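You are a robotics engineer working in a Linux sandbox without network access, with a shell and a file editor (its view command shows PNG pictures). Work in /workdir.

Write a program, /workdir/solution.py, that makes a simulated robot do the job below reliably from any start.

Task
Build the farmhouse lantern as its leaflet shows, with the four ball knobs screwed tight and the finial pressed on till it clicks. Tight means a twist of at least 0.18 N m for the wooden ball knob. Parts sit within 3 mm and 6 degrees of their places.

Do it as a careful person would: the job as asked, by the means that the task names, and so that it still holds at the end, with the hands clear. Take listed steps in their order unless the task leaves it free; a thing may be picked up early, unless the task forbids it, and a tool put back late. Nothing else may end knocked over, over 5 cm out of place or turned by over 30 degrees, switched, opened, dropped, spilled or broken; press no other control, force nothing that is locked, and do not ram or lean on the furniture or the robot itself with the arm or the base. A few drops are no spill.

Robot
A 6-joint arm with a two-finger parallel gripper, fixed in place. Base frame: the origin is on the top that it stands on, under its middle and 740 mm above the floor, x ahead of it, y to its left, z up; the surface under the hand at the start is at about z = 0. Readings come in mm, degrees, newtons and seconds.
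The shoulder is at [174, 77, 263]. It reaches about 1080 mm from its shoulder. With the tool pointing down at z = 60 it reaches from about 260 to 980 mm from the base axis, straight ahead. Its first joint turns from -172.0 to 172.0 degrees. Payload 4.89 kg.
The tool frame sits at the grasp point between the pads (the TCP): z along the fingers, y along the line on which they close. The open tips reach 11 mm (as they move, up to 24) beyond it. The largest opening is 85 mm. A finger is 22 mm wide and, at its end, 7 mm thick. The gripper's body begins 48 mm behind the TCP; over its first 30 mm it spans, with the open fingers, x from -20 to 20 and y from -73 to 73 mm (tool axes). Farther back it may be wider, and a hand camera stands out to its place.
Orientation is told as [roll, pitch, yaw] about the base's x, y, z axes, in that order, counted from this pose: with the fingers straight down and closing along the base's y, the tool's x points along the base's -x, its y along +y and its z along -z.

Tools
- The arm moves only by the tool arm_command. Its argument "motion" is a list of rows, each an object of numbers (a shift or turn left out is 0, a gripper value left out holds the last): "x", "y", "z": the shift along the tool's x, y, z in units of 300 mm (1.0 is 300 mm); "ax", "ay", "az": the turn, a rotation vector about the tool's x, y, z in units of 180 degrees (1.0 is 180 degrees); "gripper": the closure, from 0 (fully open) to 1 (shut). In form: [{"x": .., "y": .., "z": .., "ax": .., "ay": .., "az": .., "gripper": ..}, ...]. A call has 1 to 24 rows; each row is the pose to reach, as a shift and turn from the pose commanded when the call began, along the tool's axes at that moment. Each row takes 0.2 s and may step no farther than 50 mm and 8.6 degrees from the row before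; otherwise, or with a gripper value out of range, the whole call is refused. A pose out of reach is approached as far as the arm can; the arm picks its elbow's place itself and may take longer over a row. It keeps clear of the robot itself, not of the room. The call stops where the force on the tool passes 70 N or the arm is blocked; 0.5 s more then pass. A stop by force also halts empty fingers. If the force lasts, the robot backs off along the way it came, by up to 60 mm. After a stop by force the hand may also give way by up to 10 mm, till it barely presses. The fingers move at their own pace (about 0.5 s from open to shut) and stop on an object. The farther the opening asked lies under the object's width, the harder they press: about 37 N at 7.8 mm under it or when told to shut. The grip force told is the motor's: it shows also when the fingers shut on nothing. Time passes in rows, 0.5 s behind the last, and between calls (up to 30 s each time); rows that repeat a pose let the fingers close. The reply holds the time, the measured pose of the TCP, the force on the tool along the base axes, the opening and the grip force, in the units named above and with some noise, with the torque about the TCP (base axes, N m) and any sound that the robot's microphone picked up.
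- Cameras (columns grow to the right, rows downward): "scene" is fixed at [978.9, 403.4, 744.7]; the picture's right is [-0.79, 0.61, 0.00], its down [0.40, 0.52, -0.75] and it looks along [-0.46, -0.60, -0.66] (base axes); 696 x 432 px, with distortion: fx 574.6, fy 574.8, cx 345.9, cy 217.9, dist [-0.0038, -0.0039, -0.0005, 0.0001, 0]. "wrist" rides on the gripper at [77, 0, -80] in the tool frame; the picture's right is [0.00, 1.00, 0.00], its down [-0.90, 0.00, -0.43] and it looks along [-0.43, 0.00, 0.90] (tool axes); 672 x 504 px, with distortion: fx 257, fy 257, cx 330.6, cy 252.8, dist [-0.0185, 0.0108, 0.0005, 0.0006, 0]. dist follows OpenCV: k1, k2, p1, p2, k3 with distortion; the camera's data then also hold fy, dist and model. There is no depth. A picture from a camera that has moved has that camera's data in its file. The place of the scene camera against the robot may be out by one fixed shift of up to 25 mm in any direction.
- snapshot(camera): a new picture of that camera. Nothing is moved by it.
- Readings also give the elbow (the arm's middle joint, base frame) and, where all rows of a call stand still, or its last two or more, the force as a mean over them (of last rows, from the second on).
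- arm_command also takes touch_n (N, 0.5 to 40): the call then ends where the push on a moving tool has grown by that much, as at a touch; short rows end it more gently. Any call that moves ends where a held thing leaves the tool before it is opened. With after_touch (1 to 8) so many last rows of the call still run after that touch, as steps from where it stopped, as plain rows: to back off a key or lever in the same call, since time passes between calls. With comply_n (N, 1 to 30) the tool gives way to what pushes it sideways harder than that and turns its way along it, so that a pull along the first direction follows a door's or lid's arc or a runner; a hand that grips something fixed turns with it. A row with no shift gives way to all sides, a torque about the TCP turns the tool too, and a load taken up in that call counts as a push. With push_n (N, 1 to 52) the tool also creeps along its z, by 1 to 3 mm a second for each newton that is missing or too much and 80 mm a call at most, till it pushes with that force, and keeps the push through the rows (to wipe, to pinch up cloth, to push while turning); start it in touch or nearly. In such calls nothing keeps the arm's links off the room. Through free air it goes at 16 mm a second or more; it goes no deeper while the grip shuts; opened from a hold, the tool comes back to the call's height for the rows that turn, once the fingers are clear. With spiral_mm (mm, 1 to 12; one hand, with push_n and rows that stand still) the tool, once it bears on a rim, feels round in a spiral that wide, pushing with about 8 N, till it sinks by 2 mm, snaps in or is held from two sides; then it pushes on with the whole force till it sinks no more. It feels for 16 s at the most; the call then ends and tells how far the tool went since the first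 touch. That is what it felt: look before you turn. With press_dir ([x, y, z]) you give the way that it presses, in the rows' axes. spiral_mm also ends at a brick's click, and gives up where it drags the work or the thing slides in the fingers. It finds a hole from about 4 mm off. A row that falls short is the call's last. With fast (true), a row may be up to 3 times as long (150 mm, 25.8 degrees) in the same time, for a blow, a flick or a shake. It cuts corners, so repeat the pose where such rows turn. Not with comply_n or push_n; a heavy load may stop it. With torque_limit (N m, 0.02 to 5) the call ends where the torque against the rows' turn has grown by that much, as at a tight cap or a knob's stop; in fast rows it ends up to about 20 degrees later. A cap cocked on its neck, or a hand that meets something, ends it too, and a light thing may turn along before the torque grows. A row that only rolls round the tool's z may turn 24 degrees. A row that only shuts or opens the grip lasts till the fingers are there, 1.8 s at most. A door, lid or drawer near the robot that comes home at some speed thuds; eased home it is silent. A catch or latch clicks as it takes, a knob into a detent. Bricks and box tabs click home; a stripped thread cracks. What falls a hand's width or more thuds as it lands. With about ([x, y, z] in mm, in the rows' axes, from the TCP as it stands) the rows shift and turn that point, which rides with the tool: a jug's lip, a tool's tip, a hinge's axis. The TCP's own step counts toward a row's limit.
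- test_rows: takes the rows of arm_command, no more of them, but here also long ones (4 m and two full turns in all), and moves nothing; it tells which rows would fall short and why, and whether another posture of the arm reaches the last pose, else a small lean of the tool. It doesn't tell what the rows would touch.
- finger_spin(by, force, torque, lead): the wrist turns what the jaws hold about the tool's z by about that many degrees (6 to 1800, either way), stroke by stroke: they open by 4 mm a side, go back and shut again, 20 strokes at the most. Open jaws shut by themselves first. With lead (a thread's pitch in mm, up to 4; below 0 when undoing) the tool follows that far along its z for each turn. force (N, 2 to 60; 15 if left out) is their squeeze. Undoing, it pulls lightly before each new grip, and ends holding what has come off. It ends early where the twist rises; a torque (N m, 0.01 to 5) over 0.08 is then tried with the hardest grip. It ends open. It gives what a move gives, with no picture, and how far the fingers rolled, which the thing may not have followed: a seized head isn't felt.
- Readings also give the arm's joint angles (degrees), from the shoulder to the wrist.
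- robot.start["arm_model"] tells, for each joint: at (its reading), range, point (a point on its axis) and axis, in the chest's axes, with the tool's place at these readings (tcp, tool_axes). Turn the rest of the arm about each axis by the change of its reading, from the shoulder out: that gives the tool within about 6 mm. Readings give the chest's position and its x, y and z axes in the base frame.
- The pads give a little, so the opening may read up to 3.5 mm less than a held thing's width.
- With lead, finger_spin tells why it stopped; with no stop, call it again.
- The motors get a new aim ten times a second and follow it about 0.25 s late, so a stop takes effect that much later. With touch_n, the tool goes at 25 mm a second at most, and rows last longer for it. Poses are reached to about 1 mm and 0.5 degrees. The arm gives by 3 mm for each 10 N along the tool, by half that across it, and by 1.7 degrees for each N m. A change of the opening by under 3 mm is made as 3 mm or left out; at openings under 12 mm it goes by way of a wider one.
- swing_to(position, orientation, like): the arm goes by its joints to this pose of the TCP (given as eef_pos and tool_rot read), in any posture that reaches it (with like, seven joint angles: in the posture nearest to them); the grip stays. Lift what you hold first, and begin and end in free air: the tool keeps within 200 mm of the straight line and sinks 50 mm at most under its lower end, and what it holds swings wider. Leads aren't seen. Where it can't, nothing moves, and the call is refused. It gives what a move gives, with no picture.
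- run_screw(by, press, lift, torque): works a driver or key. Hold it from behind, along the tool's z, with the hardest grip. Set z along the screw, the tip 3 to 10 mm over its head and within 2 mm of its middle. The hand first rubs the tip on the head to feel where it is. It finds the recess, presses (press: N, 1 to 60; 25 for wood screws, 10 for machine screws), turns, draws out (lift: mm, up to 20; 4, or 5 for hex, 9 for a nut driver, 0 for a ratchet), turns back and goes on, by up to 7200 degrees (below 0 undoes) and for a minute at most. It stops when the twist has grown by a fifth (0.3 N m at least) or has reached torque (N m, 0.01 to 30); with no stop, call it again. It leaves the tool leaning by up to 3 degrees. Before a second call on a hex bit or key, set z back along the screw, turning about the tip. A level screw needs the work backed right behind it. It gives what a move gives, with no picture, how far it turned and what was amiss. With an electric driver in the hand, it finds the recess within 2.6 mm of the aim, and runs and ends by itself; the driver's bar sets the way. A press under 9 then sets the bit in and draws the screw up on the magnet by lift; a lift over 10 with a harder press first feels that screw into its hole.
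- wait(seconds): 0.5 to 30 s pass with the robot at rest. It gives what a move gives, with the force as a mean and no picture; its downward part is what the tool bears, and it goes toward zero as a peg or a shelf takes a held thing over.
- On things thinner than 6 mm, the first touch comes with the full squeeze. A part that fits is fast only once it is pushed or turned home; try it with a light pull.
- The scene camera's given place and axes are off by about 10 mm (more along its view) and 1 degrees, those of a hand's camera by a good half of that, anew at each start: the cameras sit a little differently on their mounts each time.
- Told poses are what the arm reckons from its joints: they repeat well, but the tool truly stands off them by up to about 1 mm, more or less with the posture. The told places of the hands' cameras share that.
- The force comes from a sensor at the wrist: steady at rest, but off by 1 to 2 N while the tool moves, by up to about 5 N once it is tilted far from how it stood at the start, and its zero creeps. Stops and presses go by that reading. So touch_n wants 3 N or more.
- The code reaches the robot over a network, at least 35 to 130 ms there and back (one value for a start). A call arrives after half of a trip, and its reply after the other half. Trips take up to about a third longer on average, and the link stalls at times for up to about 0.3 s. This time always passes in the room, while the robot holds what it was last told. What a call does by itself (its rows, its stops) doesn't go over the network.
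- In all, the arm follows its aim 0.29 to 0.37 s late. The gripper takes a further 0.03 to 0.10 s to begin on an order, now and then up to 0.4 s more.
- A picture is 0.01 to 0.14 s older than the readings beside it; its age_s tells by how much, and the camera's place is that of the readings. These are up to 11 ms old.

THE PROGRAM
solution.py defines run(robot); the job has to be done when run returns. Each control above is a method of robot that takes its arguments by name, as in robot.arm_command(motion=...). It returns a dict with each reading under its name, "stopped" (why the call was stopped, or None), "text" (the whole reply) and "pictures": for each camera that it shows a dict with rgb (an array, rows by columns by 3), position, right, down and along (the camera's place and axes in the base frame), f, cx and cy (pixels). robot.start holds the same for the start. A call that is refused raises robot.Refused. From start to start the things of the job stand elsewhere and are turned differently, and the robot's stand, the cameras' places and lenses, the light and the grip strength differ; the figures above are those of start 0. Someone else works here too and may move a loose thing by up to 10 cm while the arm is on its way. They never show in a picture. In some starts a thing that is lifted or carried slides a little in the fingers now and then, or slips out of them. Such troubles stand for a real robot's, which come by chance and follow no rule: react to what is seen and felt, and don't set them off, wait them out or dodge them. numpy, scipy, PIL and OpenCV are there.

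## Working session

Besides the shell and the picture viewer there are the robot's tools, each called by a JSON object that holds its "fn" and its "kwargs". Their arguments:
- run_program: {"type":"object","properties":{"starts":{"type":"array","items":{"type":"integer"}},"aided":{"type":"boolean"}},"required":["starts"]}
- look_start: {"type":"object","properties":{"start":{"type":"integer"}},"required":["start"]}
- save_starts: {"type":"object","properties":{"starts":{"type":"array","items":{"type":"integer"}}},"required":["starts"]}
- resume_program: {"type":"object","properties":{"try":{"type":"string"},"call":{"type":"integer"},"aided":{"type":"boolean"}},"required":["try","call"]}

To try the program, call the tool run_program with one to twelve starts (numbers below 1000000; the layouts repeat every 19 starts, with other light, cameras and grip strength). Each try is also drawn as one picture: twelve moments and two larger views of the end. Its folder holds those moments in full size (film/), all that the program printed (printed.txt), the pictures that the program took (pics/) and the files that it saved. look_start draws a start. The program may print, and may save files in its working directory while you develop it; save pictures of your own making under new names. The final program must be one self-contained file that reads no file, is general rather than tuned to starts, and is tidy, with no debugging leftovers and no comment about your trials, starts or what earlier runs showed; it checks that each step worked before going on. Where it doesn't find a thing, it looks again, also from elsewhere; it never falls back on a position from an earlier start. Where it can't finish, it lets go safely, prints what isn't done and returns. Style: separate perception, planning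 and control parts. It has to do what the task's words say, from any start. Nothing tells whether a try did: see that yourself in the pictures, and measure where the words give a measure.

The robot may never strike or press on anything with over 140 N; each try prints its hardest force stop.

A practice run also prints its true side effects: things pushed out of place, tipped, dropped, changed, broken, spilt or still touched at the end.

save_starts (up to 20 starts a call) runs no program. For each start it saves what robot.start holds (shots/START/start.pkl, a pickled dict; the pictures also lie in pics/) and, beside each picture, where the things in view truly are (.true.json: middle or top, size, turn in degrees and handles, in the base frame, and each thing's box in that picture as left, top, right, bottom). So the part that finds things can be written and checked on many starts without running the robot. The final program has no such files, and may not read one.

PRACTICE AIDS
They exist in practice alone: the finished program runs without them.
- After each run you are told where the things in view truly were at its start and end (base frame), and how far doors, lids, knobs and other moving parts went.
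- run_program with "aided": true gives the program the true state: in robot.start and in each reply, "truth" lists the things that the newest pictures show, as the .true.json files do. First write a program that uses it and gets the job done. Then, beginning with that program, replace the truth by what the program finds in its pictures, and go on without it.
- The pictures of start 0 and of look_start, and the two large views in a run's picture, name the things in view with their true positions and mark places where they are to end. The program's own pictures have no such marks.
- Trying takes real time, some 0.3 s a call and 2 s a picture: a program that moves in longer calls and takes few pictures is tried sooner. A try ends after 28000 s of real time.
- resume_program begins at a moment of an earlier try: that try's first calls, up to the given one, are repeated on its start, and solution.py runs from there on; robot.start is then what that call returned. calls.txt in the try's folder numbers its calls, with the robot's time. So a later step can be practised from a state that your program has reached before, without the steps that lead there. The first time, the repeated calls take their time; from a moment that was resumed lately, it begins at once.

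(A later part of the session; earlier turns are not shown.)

```bash
cd /workdir; ls; ls src dev | head -120; wc -l src/*.py; cat dev/build.py; cat dev/p_drop.py
```

```text
dev
pics
runs
shots
sol_022_dev.py
solution.py
src
src_bak10
src_bak6
src_bak7
src_bak8
src_bak9
start0
v
dev:
all.sh
ba0.py
base0.py
build.py
cal0.pkl
cal1.pkl
cal10.pkl
cal11.pkl
cal12.pkl
cal13.pkl
cal14.pkl
cal15.pkl
cal16.pkl
cal17.pkl
cal18.pkl
cal2.pkl
cal3.pkl
cal4.pkl
cal5.pkl
cal6.pkl
cal7.pkl
cal8.pkl
cal9.pkl
debug.py
ed.py
found0.pkl
found1.pkl
found10.pkl
found11.pkl
found12.pkl
found13.pkl
found14.pkl
found15.pkl
found16.pkl
found17.pkl
found18.pkl
found2.pkl
found3.pkl
found4.pkl
found5.pkl
found6.pkl
found7.pkl
found8.pkl
found9.pkl
held.py
knobcases.pkl
knobcases_all.pkl
knobs.py
lg.sh
lib.py
meas.py
meas2.py
mkck.py
p_drop.py
p_shove.py
pics.py
raw.py
room0.pkl
room1.pkl
room10.pkl
room11.pkl
room12.pkl
room13.pkl
room14.pkl
room15.pkl
room16.pkl
room17.pkl
room18.pkl
room2.pkl
room3.pkl
room4.pkl
room5.pkl
room6.pkl
room7.pkl
room8.pkl
room9.pkl
show.sh
t1.py
t2.py
t20.py
t21.py
t22.py
t23.py
t24.py
t25.py
t26.py
t27.py
t28.py
t29.py
t3.py
t30.py
t31.py
t32.py
t33.py
t34.py
t35.py
t4.py
t40.py
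t41.py
t42.py
t43.py
t5.py
t6.py
t7.py
t8.py
t9.py
t9b.py
tr.sh
x_drag.py
x_selfcol.py

src:
00_head.py
10_shapes.py
11_solids.py
12_kit.py
20_camera.py
21_fit.py
22_search.py
   118 src/00_head.py
    38 src/10_shapes.py
   197 src/11_solids.py
   116 src/12_kit.py
   149 src/20_camera.py
   113 src/21_fit.py
   262 src/22_search.py
    64 src/23_fixtures.py
   207 src/30_room.py
   299 src/31_plans.py
    98 src/40_arm.py
   491 src/50_job.py
  2152 total
import glob,sys,re
src=''.join(open(f).read() for f in sorted(glob.glob('/workdir/src/*.py')))
if 'final' in sys.argv: src=''.join(l for l in src.splitlines(True) if not l.rstrip().endswith('#D'))
else: src+=open('/workdir/dev/debug.py').read()+''.join(open(f).read() if f.endswith('.py') else 'RESUME = (%r, %d)\n'%('/workdir/runs/'+f.split(':')[0],int(f.split(':')[1])) for f in sys.argv[1:])
compile(src,'solution.py','exec'); open('/workdir/solution.py','w').write(src); print(len(src.splitlines()),'lines')

# ---- stress test: lets the part go near the lantern ----
_S = dict(armed=None, first=None, done=set())
_rng = np.random.default_rng(int(time.time() * 1000) % 1000000)
SEARCH_PLACES = []
_insert, _send, _do = Builder.insert, Arm.send, Builder.do_step
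def _ins(self, step):
    n = len(self.room.built)
    if _S['first'] is None: _S['first'] = FIRST(self)
    if n >= _S['first'] and n not in _S['done'] and (n == _S['first'] or _rng.random() < 0.6):
        _S['armed'] = (self.room.base.middle, _rng.uniform(55, 125), self.width)
    _S['done'].add(n)
    try: return _insert(self, step)
    finally: _S['armed'] = None
def _snd(self, poses, opening=None, **options):
    if _S['armed'] and not options:
        mid, far, width = _S['armed']
        d = [np.linalg.norm(p[:2, 3] - mid[:2]) for p in poses]
        k = next((i for i in range(len(poses)) if d[i] < far), len(poses) - 1 if len(poses) < 22 else None)
        if k is not None:
            _S['armed'] = None
            poses = (list(poses) + [poses[-1]] * 3)[:k + 2]
            rows = self.rows(poses); rows[k]['gripper'] = float(np.clip((FULL_OPENING - width - 10) / 86, 0, 1))
            self.note(self.call('arm_command', motion=rows)); self.aim = poses[-1]
            trace('DROP at', d[k], self.tool[:3, 3], extras(self.reply)); print('DROP %.0f' % d[k])
            _send(self, [self.aim] * 2, 0)
            return 'the held thing left the tool'
    return _send(self, poses, opening, **options)
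Builder.insert, Arm.send = _ins, _snd
_find = Builder.find
def _fnd(self, step):
    try: return _find(self, step)
    except Trouble:
        for far in (150, 230): self.look_at(self.room.base.at(80), 5, far, screens=[])
        pickle.dump((len(self.room.built), _flat(self.room.base), [_flat(p) for p in self.room.loose], self.arm.aim, self.last_place, self.arm.camera.mount, self.room.shunned), open('ck%03d.pkl' % len(_D['calls']), 'wb'))
        raise RuntimeError('lost %s at %d' % (step.shape.name, len(self.room.built)))
Builder.find = _fnd
def FIRST(b): return int(_rng.choice([0, 1, 2, 4, 6, 6, 8, 10, 12, 14]))
```

```bash
cd /workdir; export OMP_NUM_THREADS=1 OPENBLAS_NUM_THREADS=1; diff -rq src src_bak10; python dev/build.py final; python -c "import solution; print('ok')"; grep -n -i -E "trace|sketch|checkpoint|resume|pickle|open\(|#D" solution.py | head; cp solution.py sol_final_A.py
```

```text
2124 lines
ok
```

{"fn": "run_program", "kwargs": {"starts": [106,107,108,109,110,111,112,113,114,115]}}

```text
start 106: the program ran to its end; ended at 1826 s after 800 calls; force stops 0; side effects: none; picture: runs/033_start106/film.png
truly, at the start (base frame, mm): slate lantern base middle [380.0, -250.0, 98.0], turned -179.0 degrees; candle cup middle [453.0, -444.0, 20.0], turned 95.0 degrees; flameless candle middle [317.0, -421.0, 51.0], turned 137.0 degrees; lantern rail middle [268.0, -83.0, 12.0], turned 128.0 degrees; lantern rail middle [542.0, -177.0, 16.0], turned 24.0 degrees; lantern rail middle [173.0, -118.0, 15.0], turned -91.0 degrees; lantern rail middle [721.0, -139.0, 16.0], turned -107.0 degrees; white spindle middle [448.0, -359.0, 49.0], turned 165.0 degrees; white spindle middle [392.0, -402.0, 49.0], turned -76.0 degrees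; white spindle middle [100.0, -515.0, 12.0], turned -1.0 degrees; white spindle middle [583.0, -412.0, 49.0], turned -179.0 degrees; lantern rail middle [196.0, -282.0, 16.0], turned -179.0 degrees; lantern rail middle [566.0, -276.0, 16.0], turned 177.0 degrees; lantern rail middle [197.0, -463.0, 16.0], turned -178.0 degrees; lantern rail middle [567.0, -333.0, 16.0], turned 176.0 degrees; lantern roof middle [43.0, -330.0, 37.0], turned -178.0 degrees
truly, at the end (base frame, mm): slate lantern base middle [380.0, -250.0, 98.0], turned -179.0 degrees; candle cup middle [381.0, -250.0, 42.0], turned 96.0 degrees; flameless candle middle [380.0, -249.0, 85.0], turned 153.0 degrees; lantern rail middle [380.0, -200.0, 160.0], turned -179.0 degrees; lantern rail middle [379.0, -200.0, 38.0], turned 1.0 degrees; lantern rail middle [381.0, -300.0, 160.0], turned -179.0 degrees; lantern rail middle [430.0, -250.0, 52.0], turned -89.0 degrees; white spindle middle [430.0, -199.0, 99.0], turned 166.0 degrees; white spindle middle [329.0, -201.0, 99.0], turned -75.0 degrees; white spindle middle [430.0, -299.0, 99.0], turned -18.0 degrees; lantern rail middle [381.0, -300.0, 38.0], turned -179.0 degrees; lantern rail middle [330.0, -250.0, 52.0], turned 91.0 degrees; lantern rail middle [431.0, -249.0, 146.0], turned -89.0 degrees; lantern rail middle [330.0, -250.0, 146.0], turned 91.0 degrees; lantern roof middle [381.0, -250.0, 195.0], turned -180.0 degrees; wooden ball knob middle [430.0, -199.0, 190.0], turned -110.0 degrees
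Trouble with part 14: a pose is out of the robot's reach.
The lantern is built.

start 107: the program ran to its end; ended at 1559 s after 618 calls; force stops 0; side effects: none; picture: runs/033_start107/film.png
truly, at the start (base frame, mm): slate lantern base middle [424.0, -100.0, 95.0], turned 121.0 degrees; candle cup middle [474.0, -410.0, 20.0], turned -180.0 degrees; flameless candle middle [353.0, -431.0, 51.0], turned 106.0 degrees; lantern rail middle [244.0, -170.0, 16.0], turned -178.0 degrees; lantern rail middle [614.0, -169.0, 16.0], turned 178.0 degrees; lantern rail middle [244.0, -227.0, 16.0], turned -179.0 degrees; lantern rail middle [763.0, -198.0, 16.0], turned 170.0 degrees; white spindle middle [266.0, -392.0, 49.0], turned -143.0 degrees; white spindle middle [373.0, -364.0, 49.0], turned 96.0 degrees; white spindle middle [241.0, -466.0, 49.0], turned 179.0 degrees; white spindle middle [672.0, -436.0, 49.0], turned 109.0 degrees; lantern rail middle [244.0, -284.0, 16.0], turned -180.0 degrees; lantern rail middle [614.0, -283.0, 16.0], turned 176.0 degrees; lantern rail middle [244.0, -341.0, 16.0], turned 179.0 degrees; lantern rail middle [614.0, -340.0, 16.0], turned 175.0 degrees; lantern roof middle [47.0, -345.0, 37.0], turned -140.0 degrees
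truly, at the end (base frame, mm): slate lantern base middle [424.0, -98.0, 95.0], turned 119.0 degrees; candle cup middle [425.0, -101.0, 39.0], turned -166.0 degrees; flameless candle middle [424.0, -97.0, 82.0], turned 91.0 degrees; lantern rail middle [448.0, -136.0, 160.0], turned -151.0 degrees; lantern rail middle [381.0, -125.0, 50.0], turned 119.0 degrees; lantern rail middle [469.0, -77.0, 48.0], turned 119.0 degrees; lantern rail middle [467.0, -70.0, 142.0], turned 120.0 degrees; white spindle middle [443.0, -30.0, 91.0], turned -142.0 degrees; white spindle middle [492.0, -117.0, 98.0], turned 108.0 degrees; lantern rail middle [400.0, -58.0, 32.0], turned -151.0 degrees; lantern rail middle [449.0, -144.0, 38.0], turned -151.0 degrees; lantern rail middle [399.0, -49.0, 153.0], turned -151.0 degrees; lantern roof middle [422.0, -91.0, 191.0], turned -151.0 degrees; wooden ball knob middle [404.0, -159.0, 191.0], turned -5.0 degrees; wooden ball knob middle [491.0, -110.0, 189.0], turned -125.0 degrees; wooden ball knob middle [442.0, -23.0, 182.0], turned -96.0 degrees
The lantern is built.

start 108: the program ran to its end; ended at 1536 s after 594 calls; force stops 0; side effects: none; picture: runs/033_start108/film.png
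truly, at the start (base frame, mm): slate lantern base middle [444.0, -186.0, 98.0], turned 11.0 degrees; candle cup middle [494.0, -418.0, 20.0], turned 5.0 degrees; flameless candle middle [402.0, -383.0, 51.0], turned 22.0 degrees; lantern rail middle [244.0, -170.0, 16.0], turned -178.0 degrees; lantern rail middle [614.0, -169.0, 16.0], turned 178.0 degrees; lantern rail middle [244.0, -227.0, 16.0], turned -179.0 degrees; lantern rail middle [614.0, -226.0, 16.0], turned 177.0 degrees; white spindle middle [332.0, -395.0, 49.0], turned -125.0 degrees; white spindle middle [561.0, -440.0, 49.0], turned 35.0 degrees; white spindle middle [197.0, -442.0, 49.0], turned 103.0 degrees; white spindle middle [505.0, -326.0, 49.0], turned 99.0 degrees; lantern rail middle [244.0, -284.0, 16.0], turned -180.0 degrees; lantern rail middle [614.0, -283.0, 16.0], turned 176.0 degrees; lantern rail middle [244.0, -341.0, 16.0], turned 179.0 degrees; lantern rail middle [614.0, -340.0, 16.0], turned 175.0 degrees; lantern roof middle [49.0, -415.0, 37.0], turned 76.0 degrees
truly, at the end (base frame, mm): slate lantern base middle [444.0, -185.0, 98.0], turned 10.0 degrees; candle cup middle [445.0, -185.0, 42.0], turned 0.0 degrees; flameless candle middle [444.0, -186.0, 85.0], turned 16.0 degrees; lantern rail middle [453.0, -234.0, 160.0], turned -170.0 degrees; lantern rail middle [436.0, -135.0, 38.0], turned -170.0 degrees; lantern rail middle [437.0, -136.0, 160.0], turned -170.0 degrees; lantern rail middle [494.0, -177.0, 52.0], turned 100.0 degrees; white spindle middle [387.0, -145.0, 99.0], turned -131.0 degrees; white spindle middle [502.0, -227.0, 99.0], turned 29.0 degrees; white spindle middle [486.0, -128.0, 99.0], turned 93.0 degrees; lantern rail middle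 [395.0, -194.0, 52.0], turned 100.0 degrees; lantern rail middle [453.0, -234.0, 38.0], turned -170.0 degrees; lantern rail middle [494.0, -177.0, 146.0], turned 99.0 degrees; lantern roof middle [445.0, -185.0, 195.0], turned 100.0 degrees; wooden ball knob middle [502.0, -226.0, 190.0], turned 38.0 degrees; wooden ball knob middle [485.0, -127.0, 190.0], turned -91.0 degrees
The lantern is built.

start 109: the program ran to its end; ended at 1616 s after 666 calls; force stops 0; side effects: none; picture: runs/033_start109/film.png
truly, at the start (base frame, mm): slate lantern base middle [368.0, -249.0, 98.0], turned 73.0 degrees; candle cup middle [453.0, -391.0, 20.0], turned -93.0 degrees; flameless candle middle [335.0, -410.0, 51.0], turned 180.0 degrees; lantern rail middle [219.0, -136.0, 16.0], turned -87.0 degrees; lantern rail middle [565.0, -170.0, 16.0], turned 178.0 degrees; lantern rail middle [195.0, -227.0, 16.0], turned -179.0 degrees; lantern rail middle [565.0, -227.0, 16.0], turned 177.0 degrees; white spindle middle [245.0, -457.0, 49.0], turned 22.0 degrees; white spindle middle [514.0, -463.0, 49.0], turned 69.0 degrees; white spindle middle [104.0, -269.0, 49.0], turned -179.0 degrees; white spindle middle [565.0, -463.0, 49.0], turned 81.0 degrees; lantern rail middle [195.0, -284.0, 16.0], turned 180.0 degrees; lantern rail middle [565.0, -284.0, 16.0], turned 176.0 degrees; lantern rail middle [195.0, -341.0, 16.0], turned 179.0 degrees; lantern rail middle [563.0, -361.0, 16.0], turned -18.0 degrees; lantern roof middle [-45.0, -379.0, 37.0], turned 123.0 degrees
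truly, at the end (base frame, mm): slate lantern base middle [367.0, -249.0, 98.0], turned 72.0 degrees; candle cup middle [367.0, -249.0, 42.0], turned -96.0 degrees; flameless candle middle [367.0, -249.0, 85.0], turned 178.0 degrees; lantern rail middle [414.0, -264.0, 160.0], turned -108.0 degrees; lantern rail middle [352.0, -297.0, 146.0], turned 162.0 degrees; lantern rail middle [352.0, -296.0, 52.0], turned 162.0 degrees; white spindle middle [334.0, -186.0, 99.0], turned 18.0 degrees; white spindle middle [429.0, -216.0, 99.0], turned 179.0 degrees; white spindle middle [399.0, -312.0, 99.0], turned 79.0 degrees; lantern rail middle [319.0, -234.0, 38.0], turned -108.0 degrees; lantern rail middle [414.0, -264.0, 38.0], turned -108.0 degrees; lantern rail middle [382.0, -201.0, 146.0], turned 162.0 degrees; lantern rail middle [381.0, -201.0, 52.0], turned -18.0 degrees; lantern roof middle [367.0, -249.0, 195.0], turned 162.0 degrees; wooden ball knob middle [399.0, -311.0, 190.0], turned -103.0 degrees; wooden ball knob middle [304.0, -281.0, 190.0], turned -30.0 degrees
The lantern is built.

start 110: the program ran to its end; ended at 1927 s after 703 calls; force stops 0; side effects: none; picture: runs/033_start110/film.png
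truly, at the start (base frame, mm): slate lantern base middle [430.0, -89.0, 94.0], turned 88.0 degrees; candle cup middle [474.0, -402.0, 20.0], turned 166.0 degrees; flameless candle middle [388.0, -414.0, 51.0], turned 180.0 degrees; lantern rail middle [242.0, -127.0, 15.0], turned -87.0 degrees; lantern rail middle [701.0, -123.0, 12.0], turned 180.0 degrees; lantern rail middle [249.0, -231.0, 16.0], turned -179.0 degrees; lantern rail middle [619.0, -232.0, 16.0], turned 177.0 degrees; white spindle middle [597.0, -400.0, 49.0], turned 3.0 degrees; white spindle middle [688.0, -441.0, 49.0], turned -55.0 degrees; white spindle middle [55.0, -429.0, 49.0], turned 16.0 degrees; white spindle middle [411.0, -319.0, 49.0], turned -26.0 degrees; lantern rail middle [249.0, -288.0, 16.0], turned 180.0 degrees; lantern rail middle [640.0, -286.0, 16.0], turned -173.0 degrees; lantern rail middle [249.0, -345.0, 16.0], turned 179.0 degrees; lantern rail middle [619.0, -346.0, 16.0], turned 175.0 degrees; lantern roof middle [84.0, -333.0, 37.0], turned -178.0 degrees
truly, at the end (base frame, mm): slate lantern base middle [429.0, -86.0, 94.0], turned 88.0 degrees; candle cup middle [429.0, -89.0, 38.0], turned -165.0 degrees; flameless candle middle [429.0, -85.0, 81.0], turned 177.0 degrees; lantern rail middle [479.0, -82.0, 156.0], turned -92.0 degrees; lantern rail middle [430.0, -32.0, 138.0], turned 177.0 degrees; lantern rail middle [427.0, -138.0, 52.0], turned 178.0 degrees; white spindle middle [476.0, -137.0, 99.0], turned -57.0 degrees; white spindle middle [481.0, -37.0, 91.0], turned 27.0 degrees; lantern rail middle [379.0, -87.0, 34.0], turned -92.0 degrees; lantern rail middle [431.0, -40.0, 44.0], turned 178.0 degrees; lantern rail middle [478.0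, -91.0, 34.0], turned -92.0 degrees; lantern rail middle [427.0, -132.0, 145.0], turned 178.0 degrees; lantern roof middle [428.0, -78.0, 190.0], turned 178.0 degrees; wooden ball knob middle [381.0, -27.0, 182.0], turned 73.0 degrees; wooden ball knob middle [377.0, -127.0, 189.0], turned -51.0 degrees; wooden ball knob middle [481.0, -31.0, 182.0], turned 46.0 degrees
Trouble with part 9: the spindle is not firmly on its seat.
The lantern is built.

start 111: the program ran to its end; ended at 1637 s after 707 calls; force stops 0; side effects: none; picture: runs/033_start111/film.png
truly, at the start (base frame, mm): slate lantern base middle [429.0, -255.0, 98.0], turned -180.0 degrees; candle cup middle [474.0, -410.0, 20.0], turned -180.0 degrees; flameless candle middle [357.0, -448.0, 51.0], turned 2.0 degrees; lantern rail middle [244.0, -170.0, 16.0], turned -178.0 degrees; lantern rail middle [575.0, -159.0, 16.0], turned 141.0 degrees; lantern rail middle [290.0, -115.0, 12.0], turned 179.0 degrees; lantern rail middle [757.0, -113.0, 14.0], turned -88.0 degrees; white spindle middle [345.0, -379.0, 49.0], turned 36.0 degrees; white spindle middle [586.0, -426.0, 49.0], turned 139.0 degrees; white spindle middle [246.0, -426.0, 49.0], turned 68.0 degrees; white spindle middle [415.0, -444.0, 49.0], turned -12.0 degrees; lantern rail middle [244.0, -284.0, 16.0], turned -180.0 degrees; lantern rail middle [614.0, -283.0, 16.0], turned 176.0 degrees; lantern rail middle [244.0, -341.0, 16.0], turned 179.0 degrees; lantern rail middle [614.0, -340.0, 16.0], turned 175.0 degrees; lantern roof middle [59.0, -396.0, 37.0], turned 164.0 degrees
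truly, at the end (base frame, mm): slate lantern base middle [429.0, -254.0, 98.0], turned -179.0 degrees; candle cup middle [429.0, -254.0, 42.0], turned -179.0 degrees; flameless candle middle [430.0, -255.0, 85.0], turned 17.0 degrees; lantern rail middle [428.0, -204.0, 160.0], turned -179.0 degrees; lantern rail middle [479.0, -253.0, 52.0], turned 90.0 degrees; lantern rail middle [430.0, -304.0, 160.0], turned -180.0 degrees; lantern rail middle [479.0, -253.0, 146.0], turned -89.0 degrees; white spindle middle [479.0, -203.0, 99.0], turned 37.0 degrees; white spindle middle [479.0, -303.0, 99.0], turned 139.0 degrees; white spindle middle [378.0, -205.0, 99.0], turned 72.0 degrees; lantern rail middle [429.0, -305.0, 38.0], turned -179.0 degrees; lantern rail middle [428.0, -204.0, 38.0], turned -179.0 degrees; lantern rail middle [379.0, -255.0, 146.0], turned 91.0 degrees; lantern rail middle [379.0, -255.0, 52.0], turned 91.0 degrees; lantern roof middle [429.0, -253.0, 195.0], turned -179.0 degrees; wooden ball knob middle [378.0, -205.0, 190.0], turned 125.0 degrees
Trouble with part 13: the rail slipped out of the fingers.
The lantern is built.

start 112: the program ran to its end; ended at 1511 s after 606 calls; force stops 0; side effects: none; picture: runs/033_start112/film.png
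truly, at the start (base frame, mm): slate lantern base middle [485.0, -143.0, 97.0], turned 113.0 degrees; candle cup middle [503.0, -444.0, 20.0], turned -180.0 degrees; flameless candle middle [434.0, -320.0, 51.0], turned -91.0 degrees; lantern rail middle [295.0, -170.0, 16.0], turned -178.0 degrees; lantern rail middle [659.0, -3.0, 7.0], turned 39.0 degrees; lantern rail middle [295.0, -227.0, 16.0], turned -179.0 degrees; lantern rail middle [665.0, -227.0, 16.0], turned 177.0 degrees; white spindle middle [489.0, -282.0, 49.0], turned 141.0 degrees; white spindle middle [551.0, -302.0, 49.0], turned 46.0 degrees; white spindle middle [214.0, -458.0, 49.0], turned 8.0 degrees; white spindle middle [685.0, -443.0, 49.0], turned -89.0 degrees; lantern rail middle [295.0, -284.0, 16.0], turned 180.0 degrees; lantern rail middle [665.0, -284.0, 16.0], turned 176.0 degrees; lantern rail middle [306.0, -429.0, 16.0], turned 29.0 degrees; lantern rail middle [665.0, -341.0, 16.0], turned 175.0 degrees; lantern roof middle [70.0, -342.0, 37.0], turned -165.0 degrees
truly, at the end (base frame, mm): slate lantern base middle [485.0, -140.0, 96.0], turned 112.0 degrees; candle cup middle [485.0, -142.0, 41.0], turned -173.0 degrees; flameless candle middle [485.0, -139.0, 84.0], turned -70.0 degrees; lantern rail middle [503.0, -182.0, 161.0], turned -158.0 degrees; lantern rail middle [439.0, -161.0, 52.0], turned 113.0 degrees; lantern rail middle [503.0, -189.0, 39.0], turned -157.0 degrees; lantern rail middle [466.0, -97.0, 34.0], turned -158.0 degrees; white spindle middle [512.0, -74.0, 94.0], turned 147.0 degrees; white spindle middle [549.0, -168.0, 99.0], turned 0.0 degrees; white spindle middle [457.0, -204.0, 101.0], turned -97.0 degrees; lantern rail middle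 [531.0, -118.0, 143.0], turned 112.0 degrees; lantern rail middle [531.0, -123.0, 50.0], turned 112.0 degrees; lantern rail middle [466.0, -90.0, 156.0], turned 22.0 degrees; lantern rail middle [438.0, -155.0, 145.0], turned 112.0 degrees; lantern roof middle [485.0, -133.0, 193.0], turned -158.0 degrees; wooden ball knob middle [420.0, -107.0, 187.0], turned -104.0 degrees
The lantern is built.

start 113: the program ran to its end; ended at 1716 s after 776 calls; force stops 0; side effects: none; picture: runs/033_start113/film.png
truly, at the start (base frame, mm): slate lantern base middle [429.0, -255.0, 98.0], turned -180.0 degrees; candle cup middle [486.0, -415.0, 20.0], turned 65.0 degrees; flameless candle middle [391.0, -383.0, 51.0], turned 134.0 degrees; lantern rail middle [265.0, -107.0, 14.0], turned 86.0 degrees; lantern rail middle [614.0, -169.0, 16.0], turned 178.0 degrees; lantern rail middle [244.0, -227.0, 16.0], turned -179.0 degrees; lantern rail middle [611.0, -92.0, 7.0], turned 13.0 degrees; white spindle middle [294.0, -420.0, 49.0], turned -180.0 degrees; white spindle middle [680.0, -396.0, 49.0], turned 110.0 degrees; white spindle middle [236.0, -461.0, 49.0], turned 68.0 degrees; white spindle middle [619.0, -443.0, 49.0], turned -46.0 degrees; lantern rail middle [244.0, -284.0, 16.0], turned -180.0 degrees; lantern rail middle [614.0, -283.0, 16.0], turned 176.0 degrees; lantern rail middle [244.0, -341.0, 16.0], turned 179.0 degrees; lantern rail middle [614.0, -340.0, 16.0], turned 175.0 degrees; lantern roof middle [51.0, -396.0, 37.0], turned 18.0 degrees
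truly, at the end (base frame, mm): slate lantern base middle [428.0, -254.0, 98.0], turned -180.0 degrees; candle cup middle [429.0, -254.0, 42.0], turned 47.0 degrees; flameless candle middle [429.0, -255.0, 85.0], turned 117.0 degrees; lantern rail middle [428.0, -304.0, 160.0], turned 0.0 degrees; lantern rail middle [478.0, -254.0, 52.0], turned 90.0 degrees; lantern rail middle [428.0, -204.0, 160.0], turned -180.0 degrees; lantern rail middle [478.0, -254.0, 146.0], turned 90.0 degrees; white spindle middle [478.0, -204.0, 99.0], turned -180.0 degrees; white spindle middle [378.0, -204.0, 99.0], turned 68.0 degrees; white spindle middle [478.0, -304.0, 99.0], turned -46.0 degrees; lantern rail middle [429.0, -304.0, 38.0], turned -179.0 degrees; lantern rail middle [428.0, -203.0, 38.0], turned -180.0 degrees; lantern rail middle [379.0, -255.0, 52.0], turned 90.0 degrees; lantern rail middle [379.0, -254.0, 146.0], turned 91.0 degrees; lantern roof middle [428.0, -254.0, 195.0], turned 0.0 degrees; wooden ball knob middle [478.0, -204.0, 190.0], turned 118.0 degrees
Trouble with part 11: the fingers met something on the way to the rail.
Trouble with part 14: the rail is not gripped where it should be.
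Trouble with part 20: the finial is no longer where it was.
Trouble with part 20: the finial is no longer where it was.
The lantern is built.

start 114: the program ran to its end; ended at 1459 s after 610 calls; force stops 0; side effects: none; picture: runs/033_start114/film.png
truly, at the start (base frame, mm): slate lantern base middle [479.0, -76.0, 94.0], turned 58.0 degrees; candle cup middle [508.0, -412.0, 20.0], turned 176.0 degrees; flameless candle middle [517.0, -325.0, 51.0], turned 79.0 degrees; lantern rail middle [273.0, -157.0, 16.0], turned -178.0 degrees; lantern rail middle [654.0, -97.0, 14.0], turned 131.0 degrees; lantern rail middle [273.0, -214.0, 16.0], turned -179.0 degrees; lantern rail middle [797.0, -130.0, 16.0], turned -34.0 degrees; white spindle middle [297.0, -357.0, 49.0], turned -62.0 degrees; white spindle middle [676.0, -453.0, 49.0], turned -10.0 degrees; white spindle middle [225.0, -419.0, 49.0], turned 126.0 degrees; white spindle middle [571.0, -433.0, 49.0], turned -51.0 degrees; lantern rail middle [285.0, -258.0, 16.0], turned 175.0 degrees; lantern rail middle [643.0, -270.0, 16.0], turned 176.0 degrees; lantern rail middle [78.0, -277.0, 16.0], turned -153.0 degrees; lantern rail middle [643.0, -327.0, 16.0], turned 175.0 degrees; lantern roof middle [106.0, -432.0, 37.0], turned 109.0 degrees
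truly, at the end (base frame, mm): slate lantern base middle [478.0, -74.0, 94.0], turned 58.0 degrees; candle cup middle [478.0, -76.0, 38.0], turned -172.0 degrees; flameless candle middle [478.0, -73.0, 81.0], turned 106.0 degrees; lantern rail middle [451.0, -113.0, 144.0], turned 148.0 degrees; lantern rail middle [435.0, -50.0, 32.0], turned 58.0 degrees; lantern rail middle [435.0, -43.0, 154.0], turned -122.0 degrees; lantern rail middle [505.0, -33.0, 46.0], turned -32.0 degrees; white spindle middle [462.0, -4.0, 91.0], turned -64.0 degrees; white spindle middle [547.0, -58.0, 94.0], turned -12.0 degrees; white spindle middle [493.0, -142.0, 98.0], turned -53.0 degrees; lantern rail middle [504.0, -29.0, 139.0], turned 148.0 degrees; lantern rail middle [520.0, -103.0, 35.0], turned -122.0 degrees; lantern rail middle [520.0, -97.0, 157.0], turned -122.0 degrees; lantern rail middle [451.0, -119.0, 50.0], turned -32.0 degrees; lantern roof middle [478.0, -68.0, 190.0], turned 148.0 degrees; wooden ball knob middle [409.0, -85.0, 186.0], turned 11.0 degrees
The lantern is built.

start 115: the program ran to its end; ended at 1530 s after 592 calls; force stops 0; side effects: none; picture: runs/033_start115/film.png
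truly, at the start (base frame, mm): slate lantern base middle [429.0, -255.0, 98.0], turned -180.0 degrees; candle cup middle [557.0, -430.0, 20.0], turned -153.0 degrees; flameless candle middle [388.0, -440.0, 51.0], turned 45.0 degrees; lantern rail middle [244.0, -170.0, 16.0], turned -178.0 degrees; lantern rail middle [762.0, -121.0, 15.0], turned 81.0 degrees; lantern rail middle [268.0, -212.0, 16.0], turned -3.0 degrees; lantern rail middle [611.0, -166.0, 16.0], turned 160.0 degrees; white spindle middle [277.0, -455.0, 49.0], turned -44.0 degrees; white spindle middle [691.0, -413.0, 49.0], turned -123.0 degrees; white spindle middle [185.0, -452.0, 49.0], turned 64.0 degrees; white spindle middle [468.0, -360.0, 49.0], turned 29.0 degrees; lantern rail middle [244.0, -284.0, 16.0], turned -180.0 degrees; lantern rail middle [614.0, -283.0, 16.0], turned 176.0 degrees; lantern rail middle [244.0, -341.0, 16.0], turned 179.0 degrees; lantern rail middle [614.0, -340.0, 16.0], turned 175.0 degrees; lantern roof middle [63.0, -365.0, 37.0], turned 53.0 degrees
truly, at the end (base frame, mm): slate lantern base middle [429.0, -254.0, 98.0], turned 180.0 degrees; candle cup middle [429.0, -255.0, 42.0], turned -153.0 degrees; flameless candle middle [429.0, -255.0, 85.0], turned 44.0 degrees; lantern rail middle [428.0, -304.0, 160.0], turned 179.0 degrees; lantern rail middle [478.0, -255.0, 146.0], turned 90.0 degrees; lantern rail middle [429.0, -204.0, 160.0], turned 0.0 degrees; lantern rail middle [378.0, -254.0, 146.0], turned 90.0 degrees; white spindle middle [379.0, -204.0, 99.0], turned -49.0 degrees; white spindle middle [478.0, -305.0, 99.0], turned 64.0 degrees; white spindle middle [479.0, -204.0, 99.0], turned 29.0 degrees; lantern rail middle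 [429.0, -305.0, 38.0], turned 180.0 degrees; lantern rail middle [429.0, -204.0, 38.0], turned 179.0 degrees; lantern rail middle [379.0, -255.0, 52.0], turned 90.0 degrees; lantern rail middle [479.0, -255.0, 52.0], turned 90.0 degrees; lantern roof middle [429.0, -254.0, 195.0], turned 89.0 degrees; wooden ball knob middle [379.0, -204.0, 190.0], turned -124.0 degrees
The lantern is built.
```

```bash
cd /workdir; ls runs/033_start106 runs/033_start106/film; cat runs/033_start106/printed.txt | tail -5; python - <<'E'
from PIL import Image
im=Image.open('/workdir/runs/033_start106/film.png'); print(im.size)
E
```

```text
runs/033_start106:
calls.txt
film
film.png
pics
printed.txt
solution.py

runs/033_start106/film:
00_0s.png
01_38s.png
02_116s.png
03_167s.png
04_267s.png
05_370s.png
06_577s.png
07_795s.png
08_1016s.png
09_1201s.png
10_1512s.png
11_1826s.png
Trouble with part 14: a pose is out of the robot's reach.
The lantern is built.
(1280, 1000)
```

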